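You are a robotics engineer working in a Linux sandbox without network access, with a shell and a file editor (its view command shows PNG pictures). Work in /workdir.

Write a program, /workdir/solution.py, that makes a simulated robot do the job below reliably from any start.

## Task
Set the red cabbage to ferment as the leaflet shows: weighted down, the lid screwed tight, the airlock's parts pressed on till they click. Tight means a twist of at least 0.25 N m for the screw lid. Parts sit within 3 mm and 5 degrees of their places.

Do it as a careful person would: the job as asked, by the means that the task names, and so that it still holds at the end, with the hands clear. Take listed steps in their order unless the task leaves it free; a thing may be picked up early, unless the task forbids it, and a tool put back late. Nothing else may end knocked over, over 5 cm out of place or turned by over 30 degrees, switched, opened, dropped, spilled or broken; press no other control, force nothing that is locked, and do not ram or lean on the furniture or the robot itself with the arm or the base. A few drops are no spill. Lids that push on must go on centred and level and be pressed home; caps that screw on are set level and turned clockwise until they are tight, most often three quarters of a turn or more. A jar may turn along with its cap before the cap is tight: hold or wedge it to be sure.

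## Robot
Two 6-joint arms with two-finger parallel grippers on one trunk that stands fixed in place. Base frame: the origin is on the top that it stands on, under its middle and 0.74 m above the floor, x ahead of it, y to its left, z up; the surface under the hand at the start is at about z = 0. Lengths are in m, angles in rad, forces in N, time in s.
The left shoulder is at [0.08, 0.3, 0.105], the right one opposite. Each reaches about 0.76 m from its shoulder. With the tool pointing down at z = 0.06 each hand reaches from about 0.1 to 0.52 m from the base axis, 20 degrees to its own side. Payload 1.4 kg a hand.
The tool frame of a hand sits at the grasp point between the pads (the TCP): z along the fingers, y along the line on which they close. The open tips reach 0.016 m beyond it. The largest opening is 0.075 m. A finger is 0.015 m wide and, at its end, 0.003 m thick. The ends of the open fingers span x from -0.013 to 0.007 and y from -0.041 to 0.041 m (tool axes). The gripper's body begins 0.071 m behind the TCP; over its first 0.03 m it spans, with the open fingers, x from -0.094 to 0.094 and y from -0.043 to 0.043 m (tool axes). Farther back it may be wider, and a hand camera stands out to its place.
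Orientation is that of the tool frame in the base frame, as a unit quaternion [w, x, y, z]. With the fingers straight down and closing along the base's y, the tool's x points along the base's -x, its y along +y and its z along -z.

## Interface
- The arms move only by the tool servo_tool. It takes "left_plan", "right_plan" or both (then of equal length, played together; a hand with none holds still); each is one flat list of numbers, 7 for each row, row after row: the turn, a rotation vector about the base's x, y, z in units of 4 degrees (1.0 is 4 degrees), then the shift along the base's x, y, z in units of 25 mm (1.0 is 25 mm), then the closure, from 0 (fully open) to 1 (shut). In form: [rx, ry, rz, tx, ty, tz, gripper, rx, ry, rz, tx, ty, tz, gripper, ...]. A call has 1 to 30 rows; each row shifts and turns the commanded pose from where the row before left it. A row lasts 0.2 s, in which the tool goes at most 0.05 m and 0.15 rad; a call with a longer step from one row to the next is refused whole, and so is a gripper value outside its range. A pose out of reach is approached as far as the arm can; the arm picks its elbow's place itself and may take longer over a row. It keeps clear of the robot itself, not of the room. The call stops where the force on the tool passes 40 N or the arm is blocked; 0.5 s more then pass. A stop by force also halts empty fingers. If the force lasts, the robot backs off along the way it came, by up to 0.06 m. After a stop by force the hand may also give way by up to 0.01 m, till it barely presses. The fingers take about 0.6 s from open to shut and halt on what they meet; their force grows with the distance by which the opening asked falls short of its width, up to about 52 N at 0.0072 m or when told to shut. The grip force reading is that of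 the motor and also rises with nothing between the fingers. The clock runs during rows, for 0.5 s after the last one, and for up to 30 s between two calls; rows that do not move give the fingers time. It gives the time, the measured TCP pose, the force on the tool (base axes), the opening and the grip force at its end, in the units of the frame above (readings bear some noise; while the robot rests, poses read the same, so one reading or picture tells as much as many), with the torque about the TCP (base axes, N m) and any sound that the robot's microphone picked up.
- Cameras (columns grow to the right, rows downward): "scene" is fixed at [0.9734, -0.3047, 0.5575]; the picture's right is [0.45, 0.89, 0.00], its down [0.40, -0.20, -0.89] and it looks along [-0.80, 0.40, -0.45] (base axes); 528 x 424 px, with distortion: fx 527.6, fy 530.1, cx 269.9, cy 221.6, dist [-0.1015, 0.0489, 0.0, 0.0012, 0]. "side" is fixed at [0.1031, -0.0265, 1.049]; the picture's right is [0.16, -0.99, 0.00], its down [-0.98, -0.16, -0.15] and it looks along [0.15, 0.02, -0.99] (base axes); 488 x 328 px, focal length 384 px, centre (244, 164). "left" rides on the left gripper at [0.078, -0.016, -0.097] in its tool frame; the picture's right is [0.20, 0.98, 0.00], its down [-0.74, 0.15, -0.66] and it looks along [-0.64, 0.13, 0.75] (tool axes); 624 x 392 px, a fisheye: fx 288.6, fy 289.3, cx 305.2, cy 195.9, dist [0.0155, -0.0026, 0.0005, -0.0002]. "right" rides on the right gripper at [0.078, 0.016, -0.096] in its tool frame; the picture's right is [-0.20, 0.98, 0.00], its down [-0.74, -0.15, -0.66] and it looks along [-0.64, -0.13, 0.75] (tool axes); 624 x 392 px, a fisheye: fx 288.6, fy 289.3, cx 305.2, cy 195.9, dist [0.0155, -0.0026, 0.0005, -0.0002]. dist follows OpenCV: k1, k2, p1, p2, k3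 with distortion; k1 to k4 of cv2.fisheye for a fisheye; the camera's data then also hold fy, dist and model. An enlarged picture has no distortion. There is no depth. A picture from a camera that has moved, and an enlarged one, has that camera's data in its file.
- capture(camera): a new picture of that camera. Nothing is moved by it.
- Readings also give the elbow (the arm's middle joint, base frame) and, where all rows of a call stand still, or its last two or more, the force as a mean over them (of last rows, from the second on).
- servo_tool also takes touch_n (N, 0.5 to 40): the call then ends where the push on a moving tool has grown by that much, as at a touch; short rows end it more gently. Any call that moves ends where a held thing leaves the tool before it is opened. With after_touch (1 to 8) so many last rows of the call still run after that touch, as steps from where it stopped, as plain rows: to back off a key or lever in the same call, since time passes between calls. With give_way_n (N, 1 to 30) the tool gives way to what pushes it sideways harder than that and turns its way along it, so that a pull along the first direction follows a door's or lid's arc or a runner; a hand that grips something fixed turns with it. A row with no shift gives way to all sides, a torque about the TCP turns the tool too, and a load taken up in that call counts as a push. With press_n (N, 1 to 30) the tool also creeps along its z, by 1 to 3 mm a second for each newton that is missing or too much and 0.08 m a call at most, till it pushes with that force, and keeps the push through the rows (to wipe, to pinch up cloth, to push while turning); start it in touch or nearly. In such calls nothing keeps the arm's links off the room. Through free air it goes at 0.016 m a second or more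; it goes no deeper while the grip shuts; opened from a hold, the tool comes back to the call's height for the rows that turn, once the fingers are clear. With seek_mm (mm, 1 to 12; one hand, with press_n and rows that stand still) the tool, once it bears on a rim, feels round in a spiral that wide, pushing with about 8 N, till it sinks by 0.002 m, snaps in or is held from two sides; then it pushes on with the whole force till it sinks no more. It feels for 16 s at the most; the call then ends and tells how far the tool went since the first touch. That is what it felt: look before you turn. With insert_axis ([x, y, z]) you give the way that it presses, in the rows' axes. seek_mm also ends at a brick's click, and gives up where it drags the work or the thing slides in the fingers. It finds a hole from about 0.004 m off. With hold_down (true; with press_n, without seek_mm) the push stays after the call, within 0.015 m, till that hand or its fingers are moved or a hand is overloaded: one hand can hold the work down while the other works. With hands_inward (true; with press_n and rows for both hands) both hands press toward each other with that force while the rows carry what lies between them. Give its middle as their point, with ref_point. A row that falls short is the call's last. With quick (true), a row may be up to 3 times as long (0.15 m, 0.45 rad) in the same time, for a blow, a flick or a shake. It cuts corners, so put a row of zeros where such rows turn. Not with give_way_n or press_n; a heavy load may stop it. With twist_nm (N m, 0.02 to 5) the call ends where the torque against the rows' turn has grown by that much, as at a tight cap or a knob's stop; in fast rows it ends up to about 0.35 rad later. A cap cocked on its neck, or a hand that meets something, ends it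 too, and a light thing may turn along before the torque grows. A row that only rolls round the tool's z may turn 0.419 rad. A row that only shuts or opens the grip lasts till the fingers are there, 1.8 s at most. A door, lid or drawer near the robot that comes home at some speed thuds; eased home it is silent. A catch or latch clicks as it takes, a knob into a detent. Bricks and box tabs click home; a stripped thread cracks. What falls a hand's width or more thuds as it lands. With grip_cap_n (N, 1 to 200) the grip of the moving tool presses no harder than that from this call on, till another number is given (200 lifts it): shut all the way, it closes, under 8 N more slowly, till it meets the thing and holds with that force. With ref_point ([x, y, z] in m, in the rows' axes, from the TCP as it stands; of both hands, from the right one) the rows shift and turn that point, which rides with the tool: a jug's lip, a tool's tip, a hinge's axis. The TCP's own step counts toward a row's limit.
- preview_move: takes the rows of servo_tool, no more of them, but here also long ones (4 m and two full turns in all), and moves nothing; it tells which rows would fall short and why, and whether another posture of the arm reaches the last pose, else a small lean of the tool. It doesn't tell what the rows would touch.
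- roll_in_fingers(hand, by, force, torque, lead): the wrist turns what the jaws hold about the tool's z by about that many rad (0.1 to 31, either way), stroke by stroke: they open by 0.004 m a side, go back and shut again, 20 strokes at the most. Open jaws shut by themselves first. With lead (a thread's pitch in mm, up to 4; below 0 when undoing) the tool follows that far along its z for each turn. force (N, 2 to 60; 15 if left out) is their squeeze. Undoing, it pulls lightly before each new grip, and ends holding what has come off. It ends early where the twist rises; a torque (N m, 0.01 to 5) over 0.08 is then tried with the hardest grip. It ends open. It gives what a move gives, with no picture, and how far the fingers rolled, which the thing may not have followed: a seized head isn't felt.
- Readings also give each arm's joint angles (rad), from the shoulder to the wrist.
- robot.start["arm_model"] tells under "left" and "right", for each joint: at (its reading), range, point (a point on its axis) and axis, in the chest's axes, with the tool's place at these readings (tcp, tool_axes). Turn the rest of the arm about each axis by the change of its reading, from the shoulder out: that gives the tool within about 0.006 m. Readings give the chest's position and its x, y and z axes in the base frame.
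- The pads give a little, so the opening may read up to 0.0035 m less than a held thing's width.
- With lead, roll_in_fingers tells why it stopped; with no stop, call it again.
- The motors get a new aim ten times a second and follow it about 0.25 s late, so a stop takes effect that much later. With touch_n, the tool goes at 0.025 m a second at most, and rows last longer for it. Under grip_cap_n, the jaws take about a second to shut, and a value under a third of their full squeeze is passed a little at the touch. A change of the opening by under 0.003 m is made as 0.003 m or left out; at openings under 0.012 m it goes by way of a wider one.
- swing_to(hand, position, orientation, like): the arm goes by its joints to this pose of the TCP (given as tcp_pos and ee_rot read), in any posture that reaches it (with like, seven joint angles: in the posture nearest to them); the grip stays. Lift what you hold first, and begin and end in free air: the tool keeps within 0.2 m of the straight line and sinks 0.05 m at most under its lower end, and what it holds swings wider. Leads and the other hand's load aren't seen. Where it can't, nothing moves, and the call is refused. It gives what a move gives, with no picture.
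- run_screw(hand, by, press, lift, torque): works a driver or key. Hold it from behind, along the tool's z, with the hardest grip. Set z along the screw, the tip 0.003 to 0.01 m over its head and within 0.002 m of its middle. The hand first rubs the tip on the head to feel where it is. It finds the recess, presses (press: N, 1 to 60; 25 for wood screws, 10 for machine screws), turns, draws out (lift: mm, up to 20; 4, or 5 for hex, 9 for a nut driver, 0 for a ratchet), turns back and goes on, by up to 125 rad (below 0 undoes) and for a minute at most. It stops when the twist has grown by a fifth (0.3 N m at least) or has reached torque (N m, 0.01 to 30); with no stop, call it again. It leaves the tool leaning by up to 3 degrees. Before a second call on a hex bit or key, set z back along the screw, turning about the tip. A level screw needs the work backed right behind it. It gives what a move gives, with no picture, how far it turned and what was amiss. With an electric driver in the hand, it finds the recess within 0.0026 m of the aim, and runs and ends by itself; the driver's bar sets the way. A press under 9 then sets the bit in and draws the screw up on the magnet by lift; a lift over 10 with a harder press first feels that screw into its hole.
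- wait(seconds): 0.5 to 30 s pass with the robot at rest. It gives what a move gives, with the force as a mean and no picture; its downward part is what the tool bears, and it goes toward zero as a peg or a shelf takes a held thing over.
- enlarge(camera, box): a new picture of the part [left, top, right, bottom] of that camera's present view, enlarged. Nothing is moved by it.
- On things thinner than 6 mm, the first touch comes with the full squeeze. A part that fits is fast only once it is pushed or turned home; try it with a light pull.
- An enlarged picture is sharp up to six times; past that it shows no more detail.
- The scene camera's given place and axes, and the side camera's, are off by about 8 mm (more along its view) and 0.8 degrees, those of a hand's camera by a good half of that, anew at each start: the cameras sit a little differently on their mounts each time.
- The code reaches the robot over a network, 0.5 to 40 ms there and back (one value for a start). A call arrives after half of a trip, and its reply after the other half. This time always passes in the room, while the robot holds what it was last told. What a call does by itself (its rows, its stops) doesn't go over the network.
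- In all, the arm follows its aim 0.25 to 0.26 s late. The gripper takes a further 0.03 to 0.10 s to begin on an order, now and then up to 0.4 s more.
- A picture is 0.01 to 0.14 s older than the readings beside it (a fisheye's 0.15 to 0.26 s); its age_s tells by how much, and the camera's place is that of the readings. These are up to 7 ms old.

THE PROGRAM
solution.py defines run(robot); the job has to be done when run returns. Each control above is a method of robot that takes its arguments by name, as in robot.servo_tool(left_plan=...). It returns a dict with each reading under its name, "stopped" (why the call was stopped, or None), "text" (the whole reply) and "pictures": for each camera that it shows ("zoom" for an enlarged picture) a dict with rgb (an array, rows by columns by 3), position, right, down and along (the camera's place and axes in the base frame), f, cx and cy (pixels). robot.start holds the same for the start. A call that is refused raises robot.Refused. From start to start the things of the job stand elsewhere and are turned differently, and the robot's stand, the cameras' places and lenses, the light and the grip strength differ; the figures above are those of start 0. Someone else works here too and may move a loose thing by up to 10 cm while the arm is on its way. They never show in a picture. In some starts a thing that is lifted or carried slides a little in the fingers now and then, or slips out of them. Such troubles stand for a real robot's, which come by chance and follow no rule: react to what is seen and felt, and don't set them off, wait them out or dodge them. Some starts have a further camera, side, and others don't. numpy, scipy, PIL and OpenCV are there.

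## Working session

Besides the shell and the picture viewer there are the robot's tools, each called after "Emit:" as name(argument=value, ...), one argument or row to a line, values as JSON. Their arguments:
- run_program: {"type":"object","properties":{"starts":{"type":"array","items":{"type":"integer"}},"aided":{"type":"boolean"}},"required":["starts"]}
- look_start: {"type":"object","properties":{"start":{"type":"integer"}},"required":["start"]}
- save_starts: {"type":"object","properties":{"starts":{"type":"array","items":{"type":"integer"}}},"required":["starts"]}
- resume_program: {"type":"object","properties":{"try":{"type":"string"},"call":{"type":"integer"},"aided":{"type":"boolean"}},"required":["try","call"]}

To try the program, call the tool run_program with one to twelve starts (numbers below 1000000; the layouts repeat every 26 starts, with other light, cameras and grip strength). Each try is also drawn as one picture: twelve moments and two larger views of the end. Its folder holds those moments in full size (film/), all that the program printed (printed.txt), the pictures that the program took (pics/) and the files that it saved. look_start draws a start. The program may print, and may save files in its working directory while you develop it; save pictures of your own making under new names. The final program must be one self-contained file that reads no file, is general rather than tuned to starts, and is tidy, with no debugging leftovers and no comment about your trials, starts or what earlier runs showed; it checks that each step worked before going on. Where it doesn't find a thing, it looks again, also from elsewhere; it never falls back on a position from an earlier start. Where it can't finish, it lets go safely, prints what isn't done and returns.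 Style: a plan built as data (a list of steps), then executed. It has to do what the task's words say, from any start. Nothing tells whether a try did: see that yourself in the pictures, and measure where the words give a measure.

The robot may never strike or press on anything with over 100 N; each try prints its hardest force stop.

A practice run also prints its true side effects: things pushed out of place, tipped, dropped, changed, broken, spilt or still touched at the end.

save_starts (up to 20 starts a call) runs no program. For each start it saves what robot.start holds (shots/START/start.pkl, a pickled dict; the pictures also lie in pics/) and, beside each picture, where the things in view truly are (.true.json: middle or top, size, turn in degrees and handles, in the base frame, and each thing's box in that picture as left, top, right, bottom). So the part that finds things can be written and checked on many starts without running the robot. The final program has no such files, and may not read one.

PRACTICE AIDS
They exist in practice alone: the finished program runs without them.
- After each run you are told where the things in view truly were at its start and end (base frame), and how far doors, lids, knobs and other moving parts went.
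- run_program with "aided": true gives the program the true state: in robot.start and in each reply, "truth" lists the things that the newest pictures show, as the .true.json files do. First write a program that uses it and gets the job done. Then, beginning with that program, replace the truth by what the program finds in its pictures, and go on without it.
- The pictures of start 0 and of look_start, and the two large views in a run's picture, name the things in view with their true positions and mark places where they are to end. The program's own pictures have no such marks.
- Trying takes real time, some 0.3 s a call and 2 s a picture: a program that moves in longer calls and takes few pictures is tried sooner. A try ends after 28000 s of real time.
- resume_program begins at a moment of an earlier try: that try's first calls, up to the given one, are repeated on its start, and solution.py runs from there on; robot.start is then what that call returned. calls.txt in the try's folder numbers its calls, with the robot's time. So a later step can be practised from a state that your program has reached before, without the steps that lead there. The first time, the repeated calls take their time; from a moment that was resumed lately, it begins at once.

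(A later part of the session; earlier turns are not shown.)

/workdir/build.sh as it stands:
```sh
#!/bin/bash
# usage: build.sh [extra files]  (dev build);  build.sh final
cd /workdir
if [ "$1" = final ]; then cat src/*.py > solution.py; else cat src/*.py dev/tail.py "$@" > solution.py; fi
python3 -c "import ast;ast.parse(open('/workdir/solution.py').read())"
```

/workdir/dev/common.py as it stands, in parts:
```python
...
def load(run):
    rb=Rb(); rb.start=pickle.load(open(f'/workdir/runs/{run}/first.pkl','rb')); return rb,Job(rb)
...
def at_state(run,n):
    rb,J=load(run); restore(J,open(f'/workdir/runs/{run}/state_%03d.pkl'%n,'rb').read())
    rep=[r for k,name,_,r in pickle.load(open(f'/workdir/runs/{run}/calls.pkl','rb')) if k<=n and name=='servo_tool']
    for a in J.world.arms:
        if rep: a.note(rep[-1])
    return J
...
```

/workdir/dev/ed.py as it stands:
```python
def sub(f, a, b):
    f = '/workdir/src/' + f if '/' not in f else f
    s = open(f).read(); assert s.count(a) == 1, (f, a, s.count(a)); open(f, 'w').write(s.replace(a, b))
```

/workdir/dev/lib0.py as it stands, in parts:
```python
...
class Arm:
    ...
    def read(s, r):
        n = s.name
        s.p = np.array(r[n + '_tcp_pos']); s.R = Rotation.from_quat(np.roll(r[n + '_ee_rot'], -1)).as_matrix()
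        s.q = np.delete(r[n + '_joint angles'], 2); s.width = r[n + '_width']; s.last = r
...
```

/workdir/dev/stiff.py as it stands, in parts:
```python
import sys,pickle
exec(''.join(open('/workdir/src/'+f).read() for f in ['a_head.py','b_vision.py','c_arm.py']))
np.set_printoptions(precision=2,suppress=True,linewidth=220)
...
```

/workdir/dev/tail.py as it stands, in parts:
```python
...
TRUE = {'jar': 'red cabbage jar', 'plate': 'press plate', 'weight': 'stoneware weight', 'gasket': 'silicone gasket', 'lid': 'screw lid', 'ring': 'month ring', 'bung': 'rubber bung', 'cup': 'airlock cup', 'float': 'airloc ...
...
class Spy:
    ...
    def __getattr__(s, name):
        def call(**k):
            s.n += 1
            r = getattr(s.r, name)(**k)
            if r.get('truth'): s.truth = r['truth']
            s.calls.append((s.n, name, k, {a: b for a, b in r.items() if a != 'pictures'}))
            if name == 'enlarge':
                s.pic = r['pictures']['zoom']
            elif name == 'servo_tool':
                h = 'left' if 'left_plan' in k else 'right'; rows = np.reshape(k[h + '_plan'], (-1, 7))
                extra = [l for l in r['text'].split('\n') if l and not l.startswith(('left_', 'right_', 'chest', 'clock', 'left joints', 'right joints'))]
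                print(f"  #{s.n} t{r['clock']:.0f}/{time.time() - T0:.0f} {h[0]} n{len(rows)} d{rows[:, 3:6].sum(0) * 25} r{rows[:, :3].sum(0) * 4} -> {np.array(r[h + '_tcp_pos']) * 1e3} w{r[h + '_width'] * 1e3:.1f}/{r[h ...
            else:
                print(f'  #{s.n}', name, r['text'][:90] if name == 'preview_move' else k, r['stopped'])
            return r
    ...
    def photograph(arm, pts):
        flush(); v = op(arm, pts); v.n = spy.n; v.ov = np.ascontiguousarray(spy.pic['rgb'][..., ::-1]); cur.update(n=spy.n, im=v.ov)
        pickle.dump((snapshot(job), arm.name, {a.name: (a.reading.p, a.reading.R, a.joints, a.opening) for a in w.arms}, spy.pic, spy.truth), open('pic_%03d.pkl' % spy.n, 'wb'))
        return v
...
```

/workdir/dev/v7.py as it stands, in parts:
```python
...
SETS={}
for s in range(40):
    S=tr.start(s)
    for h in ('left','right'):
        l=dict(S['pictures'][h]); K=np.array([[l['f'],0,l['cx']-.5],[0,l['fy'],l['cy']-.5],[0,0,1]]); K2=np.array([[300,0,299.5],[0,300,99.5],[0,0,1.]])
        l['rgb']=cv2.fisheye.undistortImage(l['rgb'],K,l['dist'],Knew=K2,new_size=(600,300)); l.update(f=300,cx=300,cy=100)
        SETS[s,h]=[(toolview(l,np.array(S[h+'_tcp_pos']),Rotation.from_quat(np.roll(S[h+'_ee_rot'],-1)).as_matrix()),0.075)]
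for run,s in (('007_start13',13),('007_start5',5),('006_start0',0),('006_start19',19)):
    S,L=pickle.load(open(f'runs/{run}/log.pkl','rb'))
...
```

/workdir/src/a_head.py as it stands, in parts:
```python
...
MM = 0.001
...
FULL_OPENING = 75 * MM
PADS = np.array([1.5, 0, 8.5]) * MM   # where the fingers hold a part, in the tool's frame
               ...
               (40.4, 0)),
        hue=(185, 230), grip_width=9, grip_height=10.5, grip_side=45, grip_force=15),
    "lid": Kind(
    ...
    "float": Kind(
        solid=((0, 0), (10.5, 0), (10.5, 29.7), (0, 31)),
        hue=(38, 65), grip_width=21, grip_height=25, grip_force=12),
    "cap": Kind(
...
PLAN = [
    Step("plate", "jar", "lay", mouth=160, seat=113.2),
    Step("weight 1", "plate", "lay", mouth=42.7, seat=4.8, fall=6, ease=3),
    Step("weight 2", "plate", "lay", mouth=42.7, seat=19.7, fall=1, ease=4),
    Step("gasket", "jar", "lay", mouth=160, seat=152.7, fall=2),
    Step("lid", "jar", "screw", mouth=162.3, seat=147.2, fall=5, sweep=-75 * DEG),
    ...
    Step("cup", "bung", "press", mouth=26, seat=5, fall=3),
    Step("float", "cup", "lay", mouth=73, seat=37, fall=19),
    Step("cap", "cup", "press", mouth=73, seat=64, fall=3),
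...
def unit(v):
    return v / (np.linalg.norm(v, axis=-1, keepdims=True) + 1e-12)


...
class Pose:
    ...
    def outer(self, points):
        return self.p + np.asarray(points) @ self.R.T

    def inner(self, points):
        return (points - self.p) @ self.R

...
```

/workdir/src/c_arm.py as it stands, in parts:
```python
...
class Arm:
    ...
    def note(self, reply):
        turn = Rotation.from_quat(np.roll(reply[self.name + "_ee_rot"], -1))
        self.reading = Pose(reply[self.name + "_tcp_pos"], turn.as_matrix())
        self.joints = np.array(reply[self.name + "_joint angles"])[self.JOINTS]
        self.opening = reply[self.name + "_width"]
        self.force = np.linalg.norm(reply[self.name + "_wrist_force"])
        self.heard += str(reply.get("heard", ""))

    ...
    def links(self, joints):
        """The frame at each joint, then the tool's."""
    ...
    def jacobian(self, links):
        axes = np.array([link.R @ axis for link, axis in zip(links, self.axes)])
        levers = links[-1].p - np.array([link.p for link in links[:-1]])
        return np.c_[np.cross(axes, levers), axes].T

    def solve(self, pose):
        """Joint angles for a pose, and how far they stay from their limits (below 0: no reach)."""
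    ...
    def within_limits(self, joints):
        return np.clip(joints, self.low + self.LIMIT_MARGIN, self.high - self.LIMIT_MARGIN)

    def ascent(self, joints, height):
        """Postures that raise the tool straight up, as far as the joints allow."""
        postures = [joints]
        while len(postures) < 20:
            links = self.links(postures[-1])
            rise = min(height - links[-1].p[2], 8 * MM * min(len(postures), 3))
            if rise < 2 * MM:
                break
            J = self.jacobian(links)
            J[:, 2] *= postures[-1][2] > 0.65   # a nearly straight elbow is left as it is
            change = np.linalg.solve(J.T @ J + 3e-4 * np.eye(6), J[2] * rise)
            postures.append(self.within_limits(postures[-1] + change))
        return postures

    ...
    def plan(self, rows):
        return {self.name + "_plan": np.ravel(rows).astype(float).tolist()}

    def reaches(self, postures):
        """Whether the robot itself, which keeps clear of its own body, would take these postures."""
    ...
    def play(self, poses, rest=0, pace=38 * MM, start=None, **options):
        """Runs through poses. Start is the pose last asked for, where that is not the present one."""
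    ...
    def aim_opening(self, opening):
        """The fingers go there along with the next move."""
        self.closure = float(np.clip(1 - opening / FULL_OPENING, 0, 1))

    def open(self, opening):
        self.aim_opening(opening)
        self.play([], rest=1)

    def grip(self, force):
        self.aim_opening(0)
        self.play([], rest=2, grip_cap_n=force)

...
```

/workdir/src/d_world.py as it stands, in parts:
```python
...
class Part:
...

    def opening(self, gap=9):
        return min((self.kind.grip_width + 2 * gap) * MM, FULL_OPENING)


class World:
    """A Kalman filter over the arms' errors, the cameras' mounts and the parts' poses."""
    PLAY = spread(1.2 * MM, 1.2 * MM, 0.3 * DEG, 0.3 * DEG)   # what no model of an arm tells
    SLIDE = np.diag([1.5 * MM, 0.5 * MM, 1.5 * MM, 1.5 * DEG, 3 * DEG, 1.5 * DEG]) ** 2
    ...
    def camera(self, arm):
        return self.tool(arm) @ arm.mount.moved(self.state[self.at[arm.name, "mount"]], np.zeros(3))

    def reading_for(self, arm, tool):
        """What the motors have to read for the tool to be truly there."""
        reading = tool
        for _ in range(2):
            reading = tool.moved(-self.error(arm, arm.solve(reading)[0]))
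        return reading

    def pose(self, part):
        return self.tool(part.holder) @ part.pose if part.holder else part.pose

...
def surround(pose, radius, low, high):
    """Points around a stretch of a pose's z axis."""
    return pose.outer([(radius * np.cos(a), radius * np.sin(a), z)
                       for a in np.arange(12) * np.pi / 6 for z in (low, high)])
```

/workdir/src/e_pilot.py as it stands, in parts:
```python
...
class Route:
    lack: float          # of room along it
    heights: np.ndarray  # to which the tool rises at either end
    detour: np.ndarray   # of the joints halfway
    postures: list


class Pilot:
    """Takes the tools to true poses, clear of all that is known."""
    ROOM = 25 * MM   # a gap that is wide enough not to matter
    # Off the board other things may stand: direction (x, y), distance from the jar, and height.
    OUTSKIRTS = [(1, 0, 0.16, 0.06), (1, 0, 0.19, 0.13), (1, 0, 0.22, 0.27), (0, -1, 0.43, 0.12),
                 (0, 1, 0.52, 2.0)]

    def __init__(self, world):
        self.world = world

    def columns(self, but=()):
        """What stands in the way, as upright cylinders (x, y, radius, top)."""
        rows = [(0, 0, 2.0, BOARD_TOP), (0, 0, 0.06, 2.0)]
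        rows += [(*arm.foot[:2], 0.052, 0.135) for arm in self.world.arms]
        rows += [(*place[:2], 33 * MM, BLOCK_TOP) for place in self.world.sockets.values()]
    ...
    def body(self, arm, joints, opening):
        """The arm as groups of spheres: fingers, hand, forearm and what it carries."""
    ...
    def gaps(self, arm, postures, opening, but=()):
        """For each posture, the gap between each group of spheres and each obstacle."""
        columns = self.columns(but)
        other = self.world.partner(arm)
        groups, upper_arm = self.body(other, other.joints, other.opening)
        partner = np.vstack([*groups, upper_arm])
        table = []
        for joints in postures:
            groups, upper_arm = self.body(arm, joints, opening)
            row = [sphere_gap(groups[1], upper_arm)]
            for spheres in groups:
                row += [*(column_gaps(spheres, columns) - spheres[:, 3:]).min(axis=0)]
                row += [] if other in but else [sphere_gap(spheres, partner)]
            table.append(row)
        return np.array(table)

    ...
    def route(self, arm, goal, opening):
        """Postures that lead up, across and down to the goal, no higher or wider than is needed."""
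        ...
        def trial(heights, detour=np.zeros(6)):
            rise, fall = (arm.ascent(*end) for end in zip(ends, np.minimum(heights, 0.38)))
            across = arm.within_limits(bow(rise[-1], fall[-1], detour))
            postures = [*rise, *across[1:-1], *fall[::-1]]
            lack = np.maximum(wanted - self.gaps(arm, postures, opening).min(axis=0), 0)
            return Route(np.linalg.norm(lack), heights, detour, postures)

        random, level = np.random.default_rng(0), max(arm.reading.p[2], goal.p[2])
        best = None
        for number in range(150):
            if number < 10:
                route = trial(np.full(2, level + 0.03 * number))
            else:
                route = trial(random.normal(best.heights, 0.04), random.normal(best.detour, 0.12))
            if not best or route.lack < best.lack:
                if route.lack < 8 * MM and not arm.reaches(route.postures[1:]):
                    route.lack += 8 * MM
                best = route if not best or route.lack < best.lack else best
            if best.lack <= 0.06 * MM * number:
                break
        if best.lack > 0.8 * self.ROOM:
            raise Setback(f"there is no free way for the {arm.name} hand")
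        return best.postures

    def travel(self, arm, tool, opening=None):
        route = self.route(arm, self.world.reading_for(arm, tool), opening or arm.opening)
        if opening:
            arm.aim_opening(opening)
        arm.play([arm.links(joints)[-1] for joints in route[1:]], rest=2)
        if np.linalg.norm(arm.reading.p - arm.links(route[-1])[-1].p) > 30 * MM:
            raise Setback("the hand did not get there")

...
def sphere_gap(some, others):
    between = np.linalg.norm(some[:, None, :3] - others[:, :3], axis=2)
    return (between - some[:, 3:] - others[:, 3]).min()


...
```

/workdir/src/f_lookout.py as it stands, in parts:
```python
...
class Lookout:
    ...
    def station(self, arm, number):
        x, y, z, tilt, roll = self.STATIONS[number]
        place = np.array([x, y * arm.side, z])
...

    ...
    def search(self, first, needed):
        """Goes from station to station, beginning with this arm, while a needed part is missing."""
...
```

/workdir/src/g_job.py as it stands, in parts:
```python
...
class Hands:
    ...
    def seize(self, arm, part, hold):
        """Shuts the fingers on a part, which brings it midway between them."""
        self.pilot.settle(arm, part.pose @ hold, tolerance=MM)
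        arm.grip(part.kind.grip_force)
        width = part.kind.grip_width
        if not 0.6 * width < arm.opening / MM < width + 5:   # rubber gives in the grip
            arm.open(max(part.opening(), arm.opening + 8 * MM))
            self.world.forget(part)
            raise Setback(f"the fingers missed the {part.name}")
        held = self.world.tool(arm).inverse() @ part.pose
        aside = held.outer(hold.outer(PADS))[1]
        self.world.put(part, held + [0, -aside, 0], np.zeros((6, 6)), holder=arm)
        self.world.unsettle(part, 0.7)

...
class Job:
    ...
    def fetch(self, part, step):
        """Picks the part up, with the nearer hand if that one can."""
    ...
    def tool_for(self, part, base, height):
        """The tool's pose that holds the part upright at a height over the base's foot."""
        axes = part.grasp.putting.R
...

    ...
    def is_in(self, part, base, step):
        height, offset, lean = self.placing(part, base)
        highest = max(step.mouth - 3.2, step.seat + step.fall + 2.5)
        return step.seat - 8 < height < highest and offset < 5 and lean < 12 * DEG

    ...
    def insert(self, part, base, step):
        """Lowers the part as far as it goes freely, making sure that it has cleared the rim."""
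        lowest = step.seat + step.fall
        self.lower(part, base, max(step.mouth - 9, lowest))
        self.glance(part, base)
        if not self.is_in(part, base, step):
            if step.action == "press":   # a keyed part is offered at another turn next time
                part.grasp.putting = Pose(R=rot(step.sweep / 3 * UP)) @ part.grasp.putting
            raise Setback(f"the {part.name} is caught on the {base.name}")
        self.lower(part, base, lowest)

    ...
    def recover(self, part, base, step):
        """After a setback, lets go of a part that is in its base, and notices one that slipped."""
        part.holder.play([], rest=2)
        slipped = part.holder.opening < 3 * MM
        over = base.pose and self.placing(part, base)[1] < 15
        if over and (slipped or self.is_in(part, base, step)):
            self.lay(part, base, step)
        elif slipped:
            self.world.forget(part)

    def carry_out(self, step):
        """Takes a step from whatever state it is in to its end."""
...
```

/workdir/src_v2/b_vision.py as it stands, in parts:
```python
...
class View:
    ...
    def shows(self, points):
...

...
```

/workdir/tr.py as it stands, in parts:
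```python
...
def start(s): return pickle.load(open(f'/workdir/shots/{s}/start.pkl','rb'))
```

```bash
cd /workdir/dev; cat > lamp.py <<'E'
import json,glob,cv2,numpy as np
from scipy.optimize import least_squares
np.set_printoptions(precision=3,suppress=True)
def things(s):
    T={}
    for f in glob.glob(f'../shots/{s}/pics/*.true.json'):
        d=json.load(open(f)); d=d if isinstance(d,list) else d.get('things',d)
        for t in d: T[t['name']]=t
    return T
def ray(s,u,v):
    c=json.load(open(f'../shots/{s}/pics/000_scene.json')); K=np.array([[c['f'],0,c['cx']],[0,c['fy'],c['cy']],[0,0,1]])
    x,y=cv2.undistortPoints(np.array([[[u/.7547,v/.7547]]]),K,np.array(c['dist'],float))[0,0]
    d=x*np.array(c['right'])+y*np.array(c['down'])+c['along']; off=np.array(things(s)['blue t-shirt']['centre'])-[.249,-.528,.044]
    return np.array(c['position'])-off,d/np.linalg.norm(d)
C=[ray(*a) for a in ((2,185,113),(6,38,68),(15,316,72),(38,54,36),(35,190,109),(33,325,109))]
E=[ray(*a) for a in ((2,398,116),(4,398,102),(6,215,0),(12,398,96),(15,398,90),(38,140,0),(35,398,113),(33,398,143))]
L=[ray(*a) for a in ((2,182,0),(4,262,0),(12,276,0),(15,307,0),(33,300,0),(35,187,0))]
def res(x):
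    r=[v for o,d in C for v in np.cross(x[:3]-o,d)]
    for e,RR in ((np.array([np.cos(x[3]),np.sin(x[3]),0]),E),(np.array([x[4],x[5],1]),L)):
        r+=[(x[:3]-o)@np.cross(d,e)/np.linalg.norm(np.cross(d,e)) for o,d in RR]
    return r
r=least_squares(res,[.5,.4,.4,-1,0,0]); print(r.x,np.degrees(r.x[3]),r.fun)
for s in range(26):
    T=things(s); print(s,T.get('blue t-shirt',{}).get('centre'),T['red cabbage jar']['centre'],T['beech work board']['yaw'] if 'beech work board' in T else '',T['cabbage leaflet']['centre'][:2],T['cabbage leaflet']['yaw'])
E
python3 lamp.py
```

```text
[ 0.483  0.408  0.383 -0.744 -0.222 -0.281] -42.62585694557771 [ 0.015 -0.009  0.006 -0.013  0.017 -0.001 -0.006 -0.001 -0.005 -0.005
  0.005 -0.004 -0.002  0.002  0.003 -0.006 -0.004 -0.009  0.015 -0.002
 -0.012  0.009  0.005  0.002 -0.002  0.01  -0.006  0.013  0.01  -0.005
 -0.008 -0.002]Traceback (most recent call last):
  File "/workdir/dev/lamp.py", line 25, in <module>
    T=things(s); print(s,T.get('blue t-shirt',{}).get('centre'),T['red cabbage jar']['centre'],T['beech work board']['yaw'] if 'beech work board' in T else '',T['cabbage leaflet']['centre'][:2],T['cabbage leaflet']['yaw'])
                                                                                                                                                               ~^^^^^^^^^^^^^^^^^^^
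KeyError: 'cabbage leaflet'
```

```bash
cd /workdir/dev; cat > s10.py <<'E'
from common import *
np.set_printoptions(precision=2)
n=unit(np.array([-.677,-.736,-.358])); c=np.array([.483,.408,.383])
for run in ('025_start38','025_start29'):
    rb,J=load(run); arm=J.world.arms[0]
    r=J.pilot.route(arm,J.lookout.station(arm,0),.075)
    for q in r[:9]:
        L=arm.links(q); print(q, L[3].p,L[4].p, L[-1].p, 'lamp %.3f %.3f'%((L[3].p-c)@n,(L[4].p-c)@n))
for q in ([0.058, 0.733,0.424, 1.447, 1.443, 0.124],[0.075, 0.948,0.106, 1.536, 1.398, 0.173]):
    L=arm.links(np.array(q)); print(q, L[3].p,L[4].p, L[-1].p, 'lamp %.3f %.3f'%((L[3].p-c)@n,(L[4].p-c)@n))
print(arm.points,arm.axes)
E
OMP_NUM_THREADS=1 python3 s10.py; cd ..; for d in runs/025*; do grep -m1 '^  #2 ' $d/printed.txt | cut -c1-130; grep -c leant $d/printed.txt; done
```

```text
[0.01 0.43 1.32 1.39 1.56 0.01] [0.44 0.3  0.36] [0.48 0.3  0.29] [0.4  0.3  0.12] lamp 0.110 0.109
[0.01 0.43 1.28 1.42 1.56 0.01] [0.44 0.3  0.37] [0.48 0.3  0.3 ] [0.4  0.3  0.13] lamp 0.107 0.107
[0.01 0.44 1.21 1.48 1.56 0.01] [0.44 0.3  0.38] [0.48 0.3  0.31] [0.4  0.3  0.14] lamp 0.102 0.102
[0.01 0.45 1.09 1.49 1.56 0.01] [0.44 0.3  0.41] [0.49 0.3  0.34] [0.42 0.3  0.16] lamp 0.096 0.089
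[0.01 0.48 0.95 1.49 1.56 0.01] [0.44 0.3  0.43] [0.49 0.3  0.37] [0.45 0.3  0.19] lamp 0.089 0.076
[0.01 0.53 0.79 1.49 1.56 0.01] [0.43 0.3  0.45] [0.5 0.3 0.4] [0.47 0.3  0.21] lamp 0.083 0.063
[0.01 0.52 0.8  1.49 1.56 0.01] [0.43 0.3  0.45] [0.5 0.3 0.4] [0.47 0.3  0.21] lamp 0.085 0.065
[0.02 0.5  0.82 1.48 1.56 0.  ] [0.43 0.29 0.46] [0.49 0.29 0.4 ] [0.47 0.29 0.21] lamp 0.089 0.069
[ 0.03  0.47  0.85  1.48  1.57 -0.01] [0.42 0.29 0.46] [0.48 0.29 0.4 ] [0.46 0.29 0.22] lamp 0.095 0.076
[0.   0.43 1.27 1.43 1.56 0.01] [0.44 0.3  0.37] [0.48 0.3  0.3 ] [0.4  0.3  0.13] lamp 0.107 0.106
[0.   0.44 1.24 1.46 1.56 0.01] [0.44 0.3  0.38] [0.48 0.3  0.31] [0.4  0.3  0.14] lamp 0.104 0.104
[0.   0.44 1.16 1.49 1.56 0.01] [0.44 0.3  0.39] [0.48 0.3  0.32] [0.41 0.3  0.15] lamp 0.099 0.096
[0.   0.47 1.04 1.49 1.56 0.01] [0.44 0.3  0.42] [0.49 0.3  0.35] [0.43 0.3  0.17] lamp 0.093 0.083
[0.   0.5  0.89 1.49 1.56 0.01] [0.44 0.3  0.44] [0.49 0.3  0.38] [0.46 0.3  0.2 ] lamp 0.086 0.070
[0.   0.53 0.79 1.49 1.56 0.01] [0.44 0.3  0.45] [0.5 0.3 0.4] [0.47 0.3  0.21] lamp 0.083 0.063
[0.01 0.52 0.79 1.49 1.56 0.01] [0.43 0.3  0.45] [0.5 0.3 0.4] [0.47 0.3  0.21] lamp 0.084 0.064
[0.02 0.5  0.81 1.48 1.56 0.  ] [0.43 0.29 0.46] [0.49 0.29 0.4 ] [0.47 0.29 0.21] lamp 0.088 0.068
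[ 0.03  0.47  0.84  1.48  1.57 -0.01] [0.42 0.29 0.46] [0.48 0.29 0.4 ] [0.46 0.29 0.22] lamp 0.095 0.075
[0.058, 0.733, 0.424, 1.447, 1.443, 0.124] [0.46 0.28 0.45] [0.53 0.27 0.41] [0.54 0.25 0.23] lamp 0.084 0.056
[0.075, 0.948, 0.106, 1.536, 1.398, 0.173] [0.48 0.27 0.43] [0.55 0.26 0.39] [0.56 0.23 0.21] lamp 0.084 0.056
[[0.06 0.3  0.06]
 [0.08 0.3  0.1 ]
 [0.19 0.3  0.34]
 [0.44 0.3  0.37]
 [0.48 0.3  0.3 ]
 [0.44 0.3  0.26]] [[ 0.    0.   -1.  ]
 [ 0.01  1.    0.  ]
 [ 0.01  1.    0.  ]
 [ 0.01  1.    0.  ]
 [ 1.   -0.01  0.01]
 [-0.01  0.01  1.  ]]
  #2 t6/6 l n28 d[-179.   -37.1   94.2] r[ 12.  -21.3 -47.3] -> [218.5 259.7 210.3] w75.0/0 F[ 1.6 -0.4  3.6] T[-0.05, 0.04, 0.01]
0
  #2 t6/5 l n27 d[-179.2  -36.6   79.6] r[ 12.2 -21.2 -47.3] -> [218.6 259.2 210.2] w75.1/0 F[ 1.7 -1.1  2.6] T[-0.03, 0.04, 0.05]
0
  #2 t6/6 l n27 d[-178.9  -36.9   79. ] r[ 12.2 -21.3 -47.2] -> [221.4 258.5 209.8] w75.0/0 F[ 2.1 -0.2  2.4] T[-0.08, -0.03, 0.01
0
  #2 t6/5 l n27 d[-179.5  -36.4   79.7] r[ 12.1 -21.2 -47.2] -> [219.2 258.4 209.6] w75.0/0 F[1.5 0.9 2.8] T[-0.07, 0.06, -0.03]  
0
  #2 t6/5 l n27 d[-179.3  -36.1   75.7] r[ 12.1 -21.3 -47.3] -> [217.5 258.4 209.4] w75.0/0 F[ 1.9 -0.2  3.1] T[-0.03, 0.09, 0.06]
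0
  #2 t3/3 l n27 d[-179.6  -36.4   89.3] r[ 12.1 -21.2 -47.3] -> [539.  245.9 227.1] w75.0/0 F[-13.9 -15.6  -5.5] T[0.68, -1.38, 0.
3
  #2 t6/6 l n28 d[-179.7  -36.3   94.1] r[ 11.9 -21.2 -47.2] -> [217.6 260.5 209.6] w75.0/0 F[ 0.8 -1.2  2.5] T[0.01, 0.07, 0.02] 
0
  #2 t6/6 l n27 d[-179.2  -36.7   80.1] r[ 12.1 -21.2 -47.2] -> [218.3 259.  208.9] w74.9/0 F[2.5 0.3 3.2] T[-0.03, 0.11, 0.03]   
0
  #2 t6/6 l n27 d[-179.5  -36.7   87.4] r[ 12.  -21.3 -47.1] -> [217.9 260.7 209.2] w75.0/0 F[ 2.2 -1.1  2.8] T[-0.06, 0.07, 0.04]
0
  #2 t6/6 l n27 d[-179.4  -37.    77.8] r[ 12.1 -21.2 -47.3] -> [217.8 259.3 210.6] w75.0/0 F[ 1.6 -0.6  3.1] T[-0.04, 0.12, 0.01]
0
```

```bash
cd /workdir/dev; cat > /tmp/e.py <<'E'
import re
s=open('lamp.py').read(); s=s[:s.index('for s in range(26)')]+'''
for s in range(40):
    T=things(s); l=T.get('cabbage leaflet'); j=np.array(T['red cabbage jar']['centre']); foot=''
    if l:
        a=np.radians(l['yaw']+90); foot=np.array([l['centre'][:2]+np.array([[np.cos(a),-np.sin(a)],[np.sin(a),np.cos(a)]])@[-.0965,k] for k in (-.21,.21)])-j[:2]; foot=(foot.ravel()*1e3).round()
    if s<26: print(s,T.get('blue t-shirt',{}).get('centre',[0,0])[:2],j[:2],T['beech work board']['yaw'] if 'beech work board' in T else '',foot)
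'''
open('lamp.py','w').write(s)
E
python3 /tmp/e.py; python3 lamp.py | tail -26
```

```text
0 [0.299, -0.478] [0.336 0.066] -90.0 
1 [0.299, -0.478] [0.343 0.079] -87.0 
2 [0.299, -0.478] [0.362 0.07 ] -90.0 
3 [0.249, -0.528] [0.257 0.047]  [ 168. -204.  234.  211.]
4 [0.299, -0.478] [0.343 0.088] -87.0 
5 [0.299, -0.528] [0.329 0.058] -90.0 
6 [0.299, -0.478] [0.334 0.078] -89.0 
7 [0.299, -0.528] [0.308 0.053] -88.0 
8 [0.249, -0.528] [0.28  0.054]  [ 188. -237.  166.  183.]
9 [0.299, -0.528] [0.344 0.059] -87.0 
10 [0.299, -0.478] [0.302 0.061] -91.0 
11 [0.299, -0.478] [0.306 0.081] -91.0 [ 181. -194.  181.  226.]
12 [0.249, -0.528] [0.27 0.05]  [ 220. -332.  205.   88.]
13 [0.299, -0.478] [0.332 0.086] -85.0 
14 [0.249, -0.528] [0.31  0.049] -91.0 
15 [0.249, -0.528] [0.282 0.052]  [ 220. -337.  213.   83.]
16 [0.299, -0.478] [0.299 0.079] -87.0 
17 [0.299, -0.428] [0.294 0.076]  [ 198. -177.  220.  243.]
18 [0.299, -0.528] [0.368 0.057] -89.0 [ 177. -321.  155.   99.]
19 [0.299, -0.478] [0.294 0.079] -90.0 
20 [0.299, -0.478] [0.329 0.078] -85.0 
21 [0.299, -0.528] [0.323 0.048] -94.0 [ 235. -229.  169.  186.]
22 [0.299, -0.478] [0.279 0.082] -88.0 
23 [0.299, -0.478] [0.318 0.068] -87.0 [ 178. -207.  171.  213.]
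24 [0.299, -0.478] [0.306 0.068] -89.0 
25 [0.299, -0.528] [0.311 0.057] -90.0 
```

```bash
cd /workdir; cp -r src src_v3; cat > /tmp/e.py <<'E'
import sys; sys.path.append('/workdir/dev')
from ed import sub
sub('a_head.py','grip_width=9, grip_height=10.5,','grip_width=9, grip_height=11.8,')
sub('a_head.py','''        solid=((0, 0), (10.5, 0), (10.5, 29.7), (0, 31)),
        hue=(38, 65), grip_width=21, grip_height=25,''','''        solid=((0, 0), (10.5, 0), (10.5, 29.7), (0, 31)),
        hue=(38, 65), grip_width=21, grip_height=26,''')
sub('a_head.py','seat=37, fall=19','seat=37, fall=23')
sub('c_arm.py','''            J = self.jacobian(links)
            J[:, 2] *= postures[-1][2] > 0.65   # a nearly straight elbow is left as it is
            change = np.linalg.solve(J.T @ J + 3e-4 * np.eye(6), J[2] * rise)
            postures.append(self.within_limits(postures[-1] + change))
''','''            J = self.jacobian(links) * np.repeat([1, 0.1], 3)[:, None]
            J[:, 2] *= postures[-1][2] > 0.65   # a nearly straight elbow is left as it is
            for _ in range(2):
                wish = postures[-1] + np.linalg.solve(J.T @ J + 2e-5 * np.eye(6), J[2] * rise)
                J = J * (wish == self.within_limits(wish))
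            postures.append(self.within_limits(wish))
''')
sub('e_pilot.py','''    OUTSKIRTS = [(1, 0, 0.16, 0.06), (1, 0, 0.19, 0.13), (1, 0, 0.22, 0.27), (0, -1, 0.43, 0.12),
                 (0, 1, 0.52, 2.0)]
''','''    OUTSKIRTS = [(1, 0, 0.18, 0.07), (1, 0, 0.20, 0.13), (1, 0, 0.23, 0.27), (0, -1, 0.43, 0.12),
                 (0, 1, 0.52, 2.0)]
    # Lamps may hang over the table's far corners: the wrist stays short of this plane on its side.
    OVERHEAD = np.array([0.64, 0.69, 0.34]), 0.70
''')
sub('e_pilot.py','''        table = []
        for joints in postures:
            groups, upper_arm = self.body(arm, joints, opening)
            row = [sphere_gap(groups[1], upper_arm)]
''','''        normal, limit = self.OVERHEAD
        table = []
        for joints in postures:
            groups, upper_arm = self.body(arm, joints, opening)
            row = [sphere_gap(groups[1], upper_arm),
                   limit - (groups[2] @ np.r_[normal * [1, arm.side, 1], 1]).max()]
''')
sub('e_pilot.py','''            return Route(np.linalg.norm(lack), heights, detour, postures)
''','''            cost = np.linalg.norm(lack) + 5 * MM * np.linalg.norm(detour)
            return Route(cost, heights, detour, postures)
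''')
sub('e_pilot.py','''    lack: float          # of room along it
''','''    cost: float          # the room that it lacks, and a little for its detour
''')
sub('e_pilot.py','''            if not best or route.lack < best.lack:
                if route.lack < 8 * MM and not arm.reaches(route.postures[1:]):
                    route.lack += 8 * MM
                best = route if not best or route.lack < best.lack else best
            if best.lack <= 0.06 * MM * number:
                break
        if best.lack > 0.8 * self.ROOM:''','''            if not best or route.cost < best.cost:
                if route.cost < 8 * MM and not arm.reaches(route.postures[1:]):
                    route.cost += 8 * MM
                best = route if not best or route.cost < best.cost else best
            if best.cost <= (1.5 + 0.06 * number) * MM:
                break
        if best.cost > 0.8 * self.ROOM:''')
sub('d_world.py','''    def opening(self, gap=9):
        return min((self.kind.grip_width + 2 * gap) * MM, FULL_OPENING)
''','''    def opening(self, gap=9):
        return min((self.kind.grip_width + 2 * gap) * MM, FULL_OPENING)

    def fills(self, opening):
        """Whether fingers that have shut to this opening hold it. Rubber gives in the grip."""
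        return 0.6 * self.kind.grip_width < opening / MM < self.kind.grip_width + 5
''')
sub('g_job.py','''        width = part.kind.grip_width
        if not 0.6 * width < arm.opening / MM < width + 5:   # rubber gives in the grip
''','''        if not part.fills(arm.opening):
''')
sub('g_job.py','step.seat + step.fall + 2.5)','step.seat + step.fall + 3.5)')
sub('g_job.py','''        lowest = step.seat + step.fall
''','''        too_deep = max(0, part.kind.grip_height - part.pose.inner(PADS)[2] / MM)   # in the fingers
        lowest = min(step.seat + step.fall + too_deep, step.mouth - 5)
''')
sub('g_job.py','''        part.holder.play([], rest=2)
        slipped = part.holder.opening < 3 * MM
''','''        part.holder.play([], rest=6)
        slipped = not part.fills(part.holder.opening)
''')
E
python3 /tmp/e.py; cd dev; OMP_NUM_THREADS=1 python3 s10.py | head -10
cat > s7.py <<'E'
from common import *
def test(tag,J,a,tool,op):
    t0=time.time()
    try:
        r=J.pilot.route(a,J.world.reading_for(a,tool),op); print(tag,'ok',len(r),'%.1fs'%(time.time()-t0),np.array([a.links(q)[-1].p*1e3 for q in r[::4]]).astype(int).tolist())
    except Setback as e: print(tag,e,'%.1fs'%(time.time()-t0))
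import re
for run in sys.argv[1:]:
    for n,name in re.findall(r'== offer after #(\d+) (\S+(?: \d)?) cpu',open(f'/workdir/runs/{run}/printed.txt').read()):
        J=at_state(run,int(n)); P=J.world.parts; st=[s for s in PLAN if s.part==name][0]; a=P[name].holder
        if a.reading.p[2]<.15 and name in ('lid','ring','bung','cup','float','cap'): test(name,J,a,J.tool_for(P[name],P[st.base],st.mouth+22),a.opening)
E
OMP_NUM_THREADS=1 python3 s7.py 025_start38 025_start28
```

```text
[0.01 0.43 1.32 1.39 1.56 0.01] [0.44 0.3  0.36] [0.48 0.3  0.29] [0.4  0.3  0.12] lamp 0.110 0.109
[0.01 0.43 1.28 1.42 1.56 0.01] [0.44 0.3  0.37] [0.48 0.3  0.3 ] [0.4  0.3  0.13] lamp 0.107 0.107
[0.01 0.44 1.21 1.49 1.56 0.01] [0.44 0.3  0.39] [0.48 0.3  0.31] [0.4  0.3  0.14] lamp 0.102 0.102
[0.   0.37 1.2  1.49 1.56 0.01] [0.42 0.3  0.41] [0.47 0.3  0.34] [0.4  0.3  0.17] lamp 0.106 0.101
[0.   0.32 1.19 1.49 1.56 0.01] [0.4  0.3  0.43] [0.45 0.3  0.36] [0.4  0.3  0.19] lamp 0.111 0.101
[0.   0.27 1.17 1.49 1.56 0.01] [0.38 0.3  0.45] [0.44 0.3  0.39] [0.39 0.3  0.21] lamp 0.115 0.102
[0.   0.26 1.17 1.49 1.56 0.01] [0.38 0.3  0.45] [0.44 0.3  0.39] [0.39 0.3  0.21] lamp 0.116 0.102
[0.01 0.25 1.18 1.48 1.56 0.01] [0.38 0.3  0.45] [0.44 0.3  0.39] [0.39 0.3  0.21] lamp 0.118 0.105
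[ 0.03  0.23  1.2   1.48  1.57 -0.01] [0.37 0.29 0.46] [0.43 0.29 0.39] [0.39 0.29 0.21] lamp 0.126 0.112
[0.   0.43 1.27 1.43 1.56 0.01] [0.44 0.3  0.37] [0.48 0.3  0.3 ] [0.4  0.3  0.13] lamp 0.107 0.106
lid ok 35 0.1s [[355, -193, 76], [352, -195, 148], [348, -196, 243], [347, -191, 279], [344, -150, 280], [331, -82, 282], [304, -10, 281], [276, 39, 279], [268, 51, 272]]
ring ok 26 0.1s [[355, 279, 49], [352, 280, 121], [348, 280, 216], [348, 270, 248], [344, 195, 249], [309, 96, 249], [272, 43, 248]]
bung ok 26 0.1s [[172, -167, 97], [175, -169, 167], [185, -173, 255], [194, -157, 272], [224, -88, 287], [252, 3, 281], [262, 57, 266]]
cup ok 29 0.1s [[175, -223, 115], [174, -224, 186], [186, -229, 277], [197, -219, 305], [230, -165, 326], [262, -72, 330], [267, 18, 312], [263, 55, 300]]
float ok 29 0.1s [[263, -243, 67], [261, -244, 139], [259, -246, 233], [258, -248, 325], [269, -224, 339], [295, -122, 350], [283, 2, 343], [263, 55, 333]]
cap ok 35 0.1s [[268, -263, 50], [265, -262, 122], [262, -262, 217], [261, -258, 308], [268, -249, 320], [293, -207, 328], [312, -121, 331], [297, -20, 326], [268, 43, 319]]
lid ok 23 0.1s [[435, -181, 73], [432, -182, 145], [427, -183, 241], [430, -151, 250], [416, -38, 255], [372, 59, 248]]
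lid ok 33 0.1s [[448, -174, 70], [445, -175, 143], [441, -177, 238], [439, -171, 275], [435, -119, 275], [416, -39, 275], [384, 34, 275], [362, 71, 275], [363, 74, 246]]
lid ok 41 0.1s [[453, -169, 71], [451, -171, 144], [446, -173, 239], [443, -171, 277], [438, -144, 272], [427, -97, 267], [411, -42, 266], [390, 11, 269], [371, 52, 274], [361, 71, 278], [362, 74, 248]]
ring ok 23 0.0s [[280, 294, 50], [277, 295, 122], [273, 295, 217], [283, 284, 251], [337, 196, 260], [359, 80, 251]]
bung ok 28 0.1s [[255, -141, 96], [257, -145, 163], [262, -151, 252], [268, -137, 271], [295, -78, 284], [329, 0, 284], [350, 59, 271]]
cup ok 27 0.1s [[256, -200, 117], [255, -201, 189], [253, -203, 282], [263, -184, 306], [299, -109, 320], [336, -8, 318], [354, 61, 303]]
float ok 28 0.1s [[338, -226, 70], [335, -226, 143], [331, -227, 238], [328, -228, 331], [349, -189, 342], [375, -78, 351], [364, 37, 338]]
cap ok 39 0.1s [[337, -148, 41], [334, -149, 114], [329, -146, 206], [324, -142, 297], [327, -137, 316], [340, -117, 316], [356, -78, 317], [364, -23, 317], [362, 30, 317], [356, 63, 317]]
```

```bash
cd /workdir; cat > dev/x.py <<'E'
from dataclasses import replace
def experiment(job, spy):
    w=job.world; P=w.parts; rng=np.random.default_rng(int(spy.start['pictures']['left']['rgb'].sum()))
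    job.lookout.search(job.worker, list(P.values()))
    up={'jar':0,'plate':113,'lid':147,'bung':177,'cup':182}
    for step in PLAN:
        part=P[step.part]
        if step.part=='lid':
            try: job.carry_out(replace(step,action='lay',fall=8))
            except job.troubles as e: print(e)
            if part.holder: return
            continue
        if step.part=='weight 2': continue
        step=replace(step,base='jar',mouth=step.mouth+up[step.base],seat=step.seat+up[step.base])
        for _ in range(3):
            try:
                job.lookout.search(job.worker,[part]) if not part.pose else 0
                job.fetch(part,step); break
            except job.troubles as e: print(e)
        if not part.holder: continue
        try:
            arm=part.holder
            route=job.pilot.route(arm,w.reading_for(arm,job.tool_for(part,P['jar'],step.mouth+22)),arm.opening)
            rows=np.array(arm.rows([arm.links(q)[-1] for q in route[1:]],arm.reading,38*MM)); k=int(rng.integers(3,min(20,len(rows)-5)))
            rows=rows[:k+2]; arm.aim_opening(part.opening(2.5)); rows[k:,6]=arm.closure
            arm.note(spy.servo_tool(**arm.plan(rows))); print('   T drop',part.name,k,arm.reading.p*1e3)
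        except job.troubles as e: print(e)
        part.pose=part.holder=None; w.stack[part]=Pose()
    for number in range(6):
        for arm in w.arms:
            try: job.pilot.travel(arm,job.lookout.station(arm,number),FULL_OPENING)
            except job.troubles as e: print(e); continue
            view=w.photograph(arm,w.camera(arm).outer(job.lookout.WIDE)); print('    WIDE',spy.n)
            for t in list(spy.truth):
                c=w.camera(arm).inner(np.array(t['centre']))
                if number<3 and t['name'] in TRUE.values() and t['tilt']>4 and view.shows(c) and np.linalg.norm(c)<.42:
                    w.photograph(arm,surround(Pose(t['centre']),max(t['size'])/2+.018,-.03,.03)); print('    CLOSE',spy.n,t['name'])
E
./build.sh dev/x.py
```

```text
(no output)
```

Emit:
run_program(
  starts=[0,1,2,3,4,5,6,7,8,9,11,12],
  aided=true,
)

```text
start 0: the program ran to its end; ended at 295 s after 202 calls; force stops 0; side effects: none; picture: runs/026_start0/film.png
truly, at the start (base frame, m): red cabbage jar middle [0.336, 0.066, 0.092], turned -90.0 degrees; press plate middle [0.411, 0.181, 0.034], turned -90.0 degrees; stoneware weight middle [0.428, 0.289, 0.02], turned -90.0 degrees; stoneware weight middle [0.343, 0.289, 0.02], turned -90.0 degrees; silicone gasket middle [0.261, 0.181, 0.017], turned -90.0 degrees; month ring middle [0.251, 0.291, 0.017], turned -90.0 degrees; airlock float middle [0.311, -0.234, 0.028], turned -90.0 degrees; screw lid middle [0.406, -0.188, 0.034], turned -90.0 degrees; rubber bung middle [0.232, -0.158, 0.039], turned -90.0 degrees; airlock cup middle [0.232, -0.215, 0.056], turned -90.0 degrees; airlock cap middle [0.306, -0.153, 0.018], turned -90.0 degrees; blue t-shirt middle [0.299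, -0.478, 0.044], its own corners (two of the hem, then the upper outer ends) [[0.308, -0.572, 0.003], [0.281, -0.468, 0.002], [0.428, -0.559, 0.012], [0.24, -0.547, 0.001]], the middle of its top edge [0.332, -0.368, 0.005], 12% lying open; airlock block middle [0.232, -0.188, 0.026], turned -90.0 degrees; beech work board middle [0.336, 0.034, 0.006], turned -90.0 degrees; folded blue t-shirt middle [0.617, -0.461, 0.009], turned -1.0 degrees; folded blue t-shirt middle [0.622, -0.478, 0.029], turned 1.0 degrees
truly, at the end (base frame, m): red cabbage jar middle [0.336, 0.066, 0.092], turned -90.0 degrees; press plate middle [0.423, 0.209, 0.034], turned -93.0 degrees; stoneware weight middle [0.428, 0.289, 0.02], turned -90.0 degrees; stoneware weight middle [0.352, 0.29, 0.02], turned -90.0 degrees; silicone gasket middle [0.271, 0.178, 0.017], turned -86.0 degrees; month ring middle [0.249, 0.29, 0.017], turned -88.0 degrees; airlock float middle [0.35, -0.232, 0.023], turned -85.0 degrees; screw lid middle [0.336, 0.066, 0.187], turned -41.0 degrees; rubber bung middle [0.264, -0.117, 0.025], turned -63.0 degrees; airlock cup middle [0.122, -0.248, 0.017], turned -38.0 degrees; airlock cap middle [0.299, -0.135, 0.018], turned -108.0 degrees; airlock block middle [0.236, -0.184, 0.026], turned -90.0 degrees; blue t-shirt middle [0.299, -0.478, 0.044], its own corners (two of the hem, then the upper outer ends) [[0.308, -0.572, 0.003], [0.281, -0.468, 0.002], [0.428, -0.559, 0.012], [0.24, -0.547, 0.001]], the middle of its top edge [0.332, -0.368, 0.005], 12% lying open; beech work board middle [0.336, 0.034, 0.006], turned -90.0 degrees; folded blue t-shirt middle [0.622, -0.478, 0.029], turned 1.0 degrees; folded blue t-shirt middle [0.617, -0.461, 0.009],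 turned -1.0 degrees
---------------------------------------------------------------------------------------------------------------------------------------------------------------------------------------------------------------------------------------------------------------------------------------------------------------------------------------------------------------------------------------------------------------------------------------------------------------------------------------------------------------------------------------------------------------------------------------------------------------------------------------------------------------------------------------------------------------------------------------------------------------------------------------------------------------------------------------------------------------------------------------------------------------------------------------------------------------------------------------------------------------------------------------------------------------------------------------------------------------------------------------------------------------------------------------------------------------------------------------------------------------------------------------------------------------------------------------------------------------------------------------------------------------------------------------------------------------------------------------------------------------------------------------------------------------------------------------------------------------------------------------------------------------------------------------------------------------------------------------------------------------------------------------------------------------------------------------------------------------------------------------------------------------------------------------------------------------------------------------------------------------------------------------------------------------------------------------------------------------------------------------------------------------------------------------------------------------------------------------------------------------------------------------------------------------------------------------------------------------------------------------------------------------------------------------------------------------------------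------------------------------------------------------------------------------------------------------------------------

start 1: the program ran to its end; ended at 313 s after 211 calls; force stops 0; side effects: none; picture: runs/026_start1/film.png
truly, at the start (base frame, m): red cabbage jar middle [0.343, 0.079, 0.092], turned -87.0 degrees; press plate middle [0.413, 0.198, 0.034], turned -87.0 degrees; stoneware weight middle [0.425, 0.306, 0.02], turned -87.0 degrees; stoneware weight middle [0.34, 0.302, 0.02], turned -87.0 degrees; silicone gasket middle [0.263, 0.191, 0.017], turned -87.0 degrees; month ring middle [0.248, 0.3, 0.017], turned -87.0 degrees; airlock float middle [0.332, -0.221, 0.028], turned -87.0 degrees; screw lid middle [0.424, -0.171, 0.034], turned -87.0 degrees; rubber bung middle [0.249, -0.149, 0.039], turned -87.0 degrees; airlock cup middle [0.252, -0.206, 0.056], turned -87.0 degrees; airlock cap middle [0.323, -0.141, 0.018], turned -87.0 degrees; airlock block middle [0.251, -0.179, 0.026], turned -87.0 degrees; blue t-shirt middle [0.299, -0.478, 0.044], its own corners (two of the hem, then the upper outer ends) [[0.308, -0.572, 0.003], [0.281, -0.468, 0.002], [0.428, -0.559, 0.012], [0.24, -0.547, 0.001]], the middle of its top edge [0.332, -0.368, 0.005], 12% lying open; beech work board middle [0.345, 0.047, 0.006], turned -87.0 degrees; folded blue t-shirt middle [0.617, -0.461, 0.009], turned -1.0 degrees; folded blue t-shirt middle [0.622, -0.478, 0.029], turned 1.0 degrees
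truly, at the end (base frame, m): red cabbage jar middle [0.343, 0.079, 0.092], turned -87.0 degrees; press plate middle [0.406, 0.189, 0.034], turned -89.0 degrees; stoneware weight middle [0.425, 0.306, 0.02], turned -87.0 degrees; stoneware weight middle [0.335, 0.202, 0.02], turned -104.0 degrees; silicone gasket middle [0.269, 0.185, 0.024], turned -94.0 degrees; month ring middle [0.251, 0.298, 0.017], turned -87.0 degrees; airlock float middle [0.368, -0.09, 0.023], turned 132.0 degrees; screw lid middle [0.343, 0.079, 0.187], turned -40.0 degrees; rubber bung middle [0.251, -0.143, 0.048], turned -81.0 degrees; airlock cup middle [0.177, -0.316, 0.017], turned -30.0 degrees; airlock cap middle [0.312, -0.126, 0.018], turned -107.0 degrees; airlock block middle [0.253, -0.174, 0.026], turned -88.0 degrees; blue t-shirt middle [0.299, -0.478, 0.044], its own corners (two of the hem, then the upper outer ends) [[0.308, -0.572, 0.003], [0.281, -0.468, 0.002], [0.428, -0.559, 0.012], [0.24, -0.547, 0.001]], the middle of its top edge [0.332, -0.368, 0.005], 12% lying open; beech work board middle [0.345, 0.047, 0.006], turned -87.0 degrees; folded blue t-shirt middle [0.622, -0.478, 0.029], turned 1.0 degrees; cabbage leaflet middle [0.615, 0.012, 0.133], turned -92.0 degrees
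------------------------------------------------------------------------------------------------------------------------------------------------------------------------------------------------------------------------------------------------------------------------------------------------------------------------------------------------------------------------------------------------------------------------------------------------------------------------------------------------------------------------------------------------------------------------------------------------------------------------------------------------------------------------------------------------------------------------------------------------------------------------------------------------------------------------------------------------------------------------------------------------------------------------------------------------------------------------------------------------------------------------------------------------------------------------------------------------------------------------------------------------------------------------------------------------------------------------------------------------------------------------------------------------------------------------------------------------------------------------------------------------------------------------------------------------------------------------------------------------------------------------------------------------------------------------------------------------------------------------------------------------------------------------------------------------------------------------------------------------------------------------------------------------------------------------------------------------------------------------------------------------------------------------------------------------------------------------------------------------------------------------------------------------------------------------------------------------------------------------------------------------------------------------------------------------------------------------------------------------------------------------------------------------------------------------------------------------------------------------------------------------------------------------------------------------------------------------------------------------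---------------------------------------------------------------------------------------------------

start 2: the program ran to its end; ended at 320 s after 210 calls; force stops 0; side effects: none; picture: runs/026_start2/film.png
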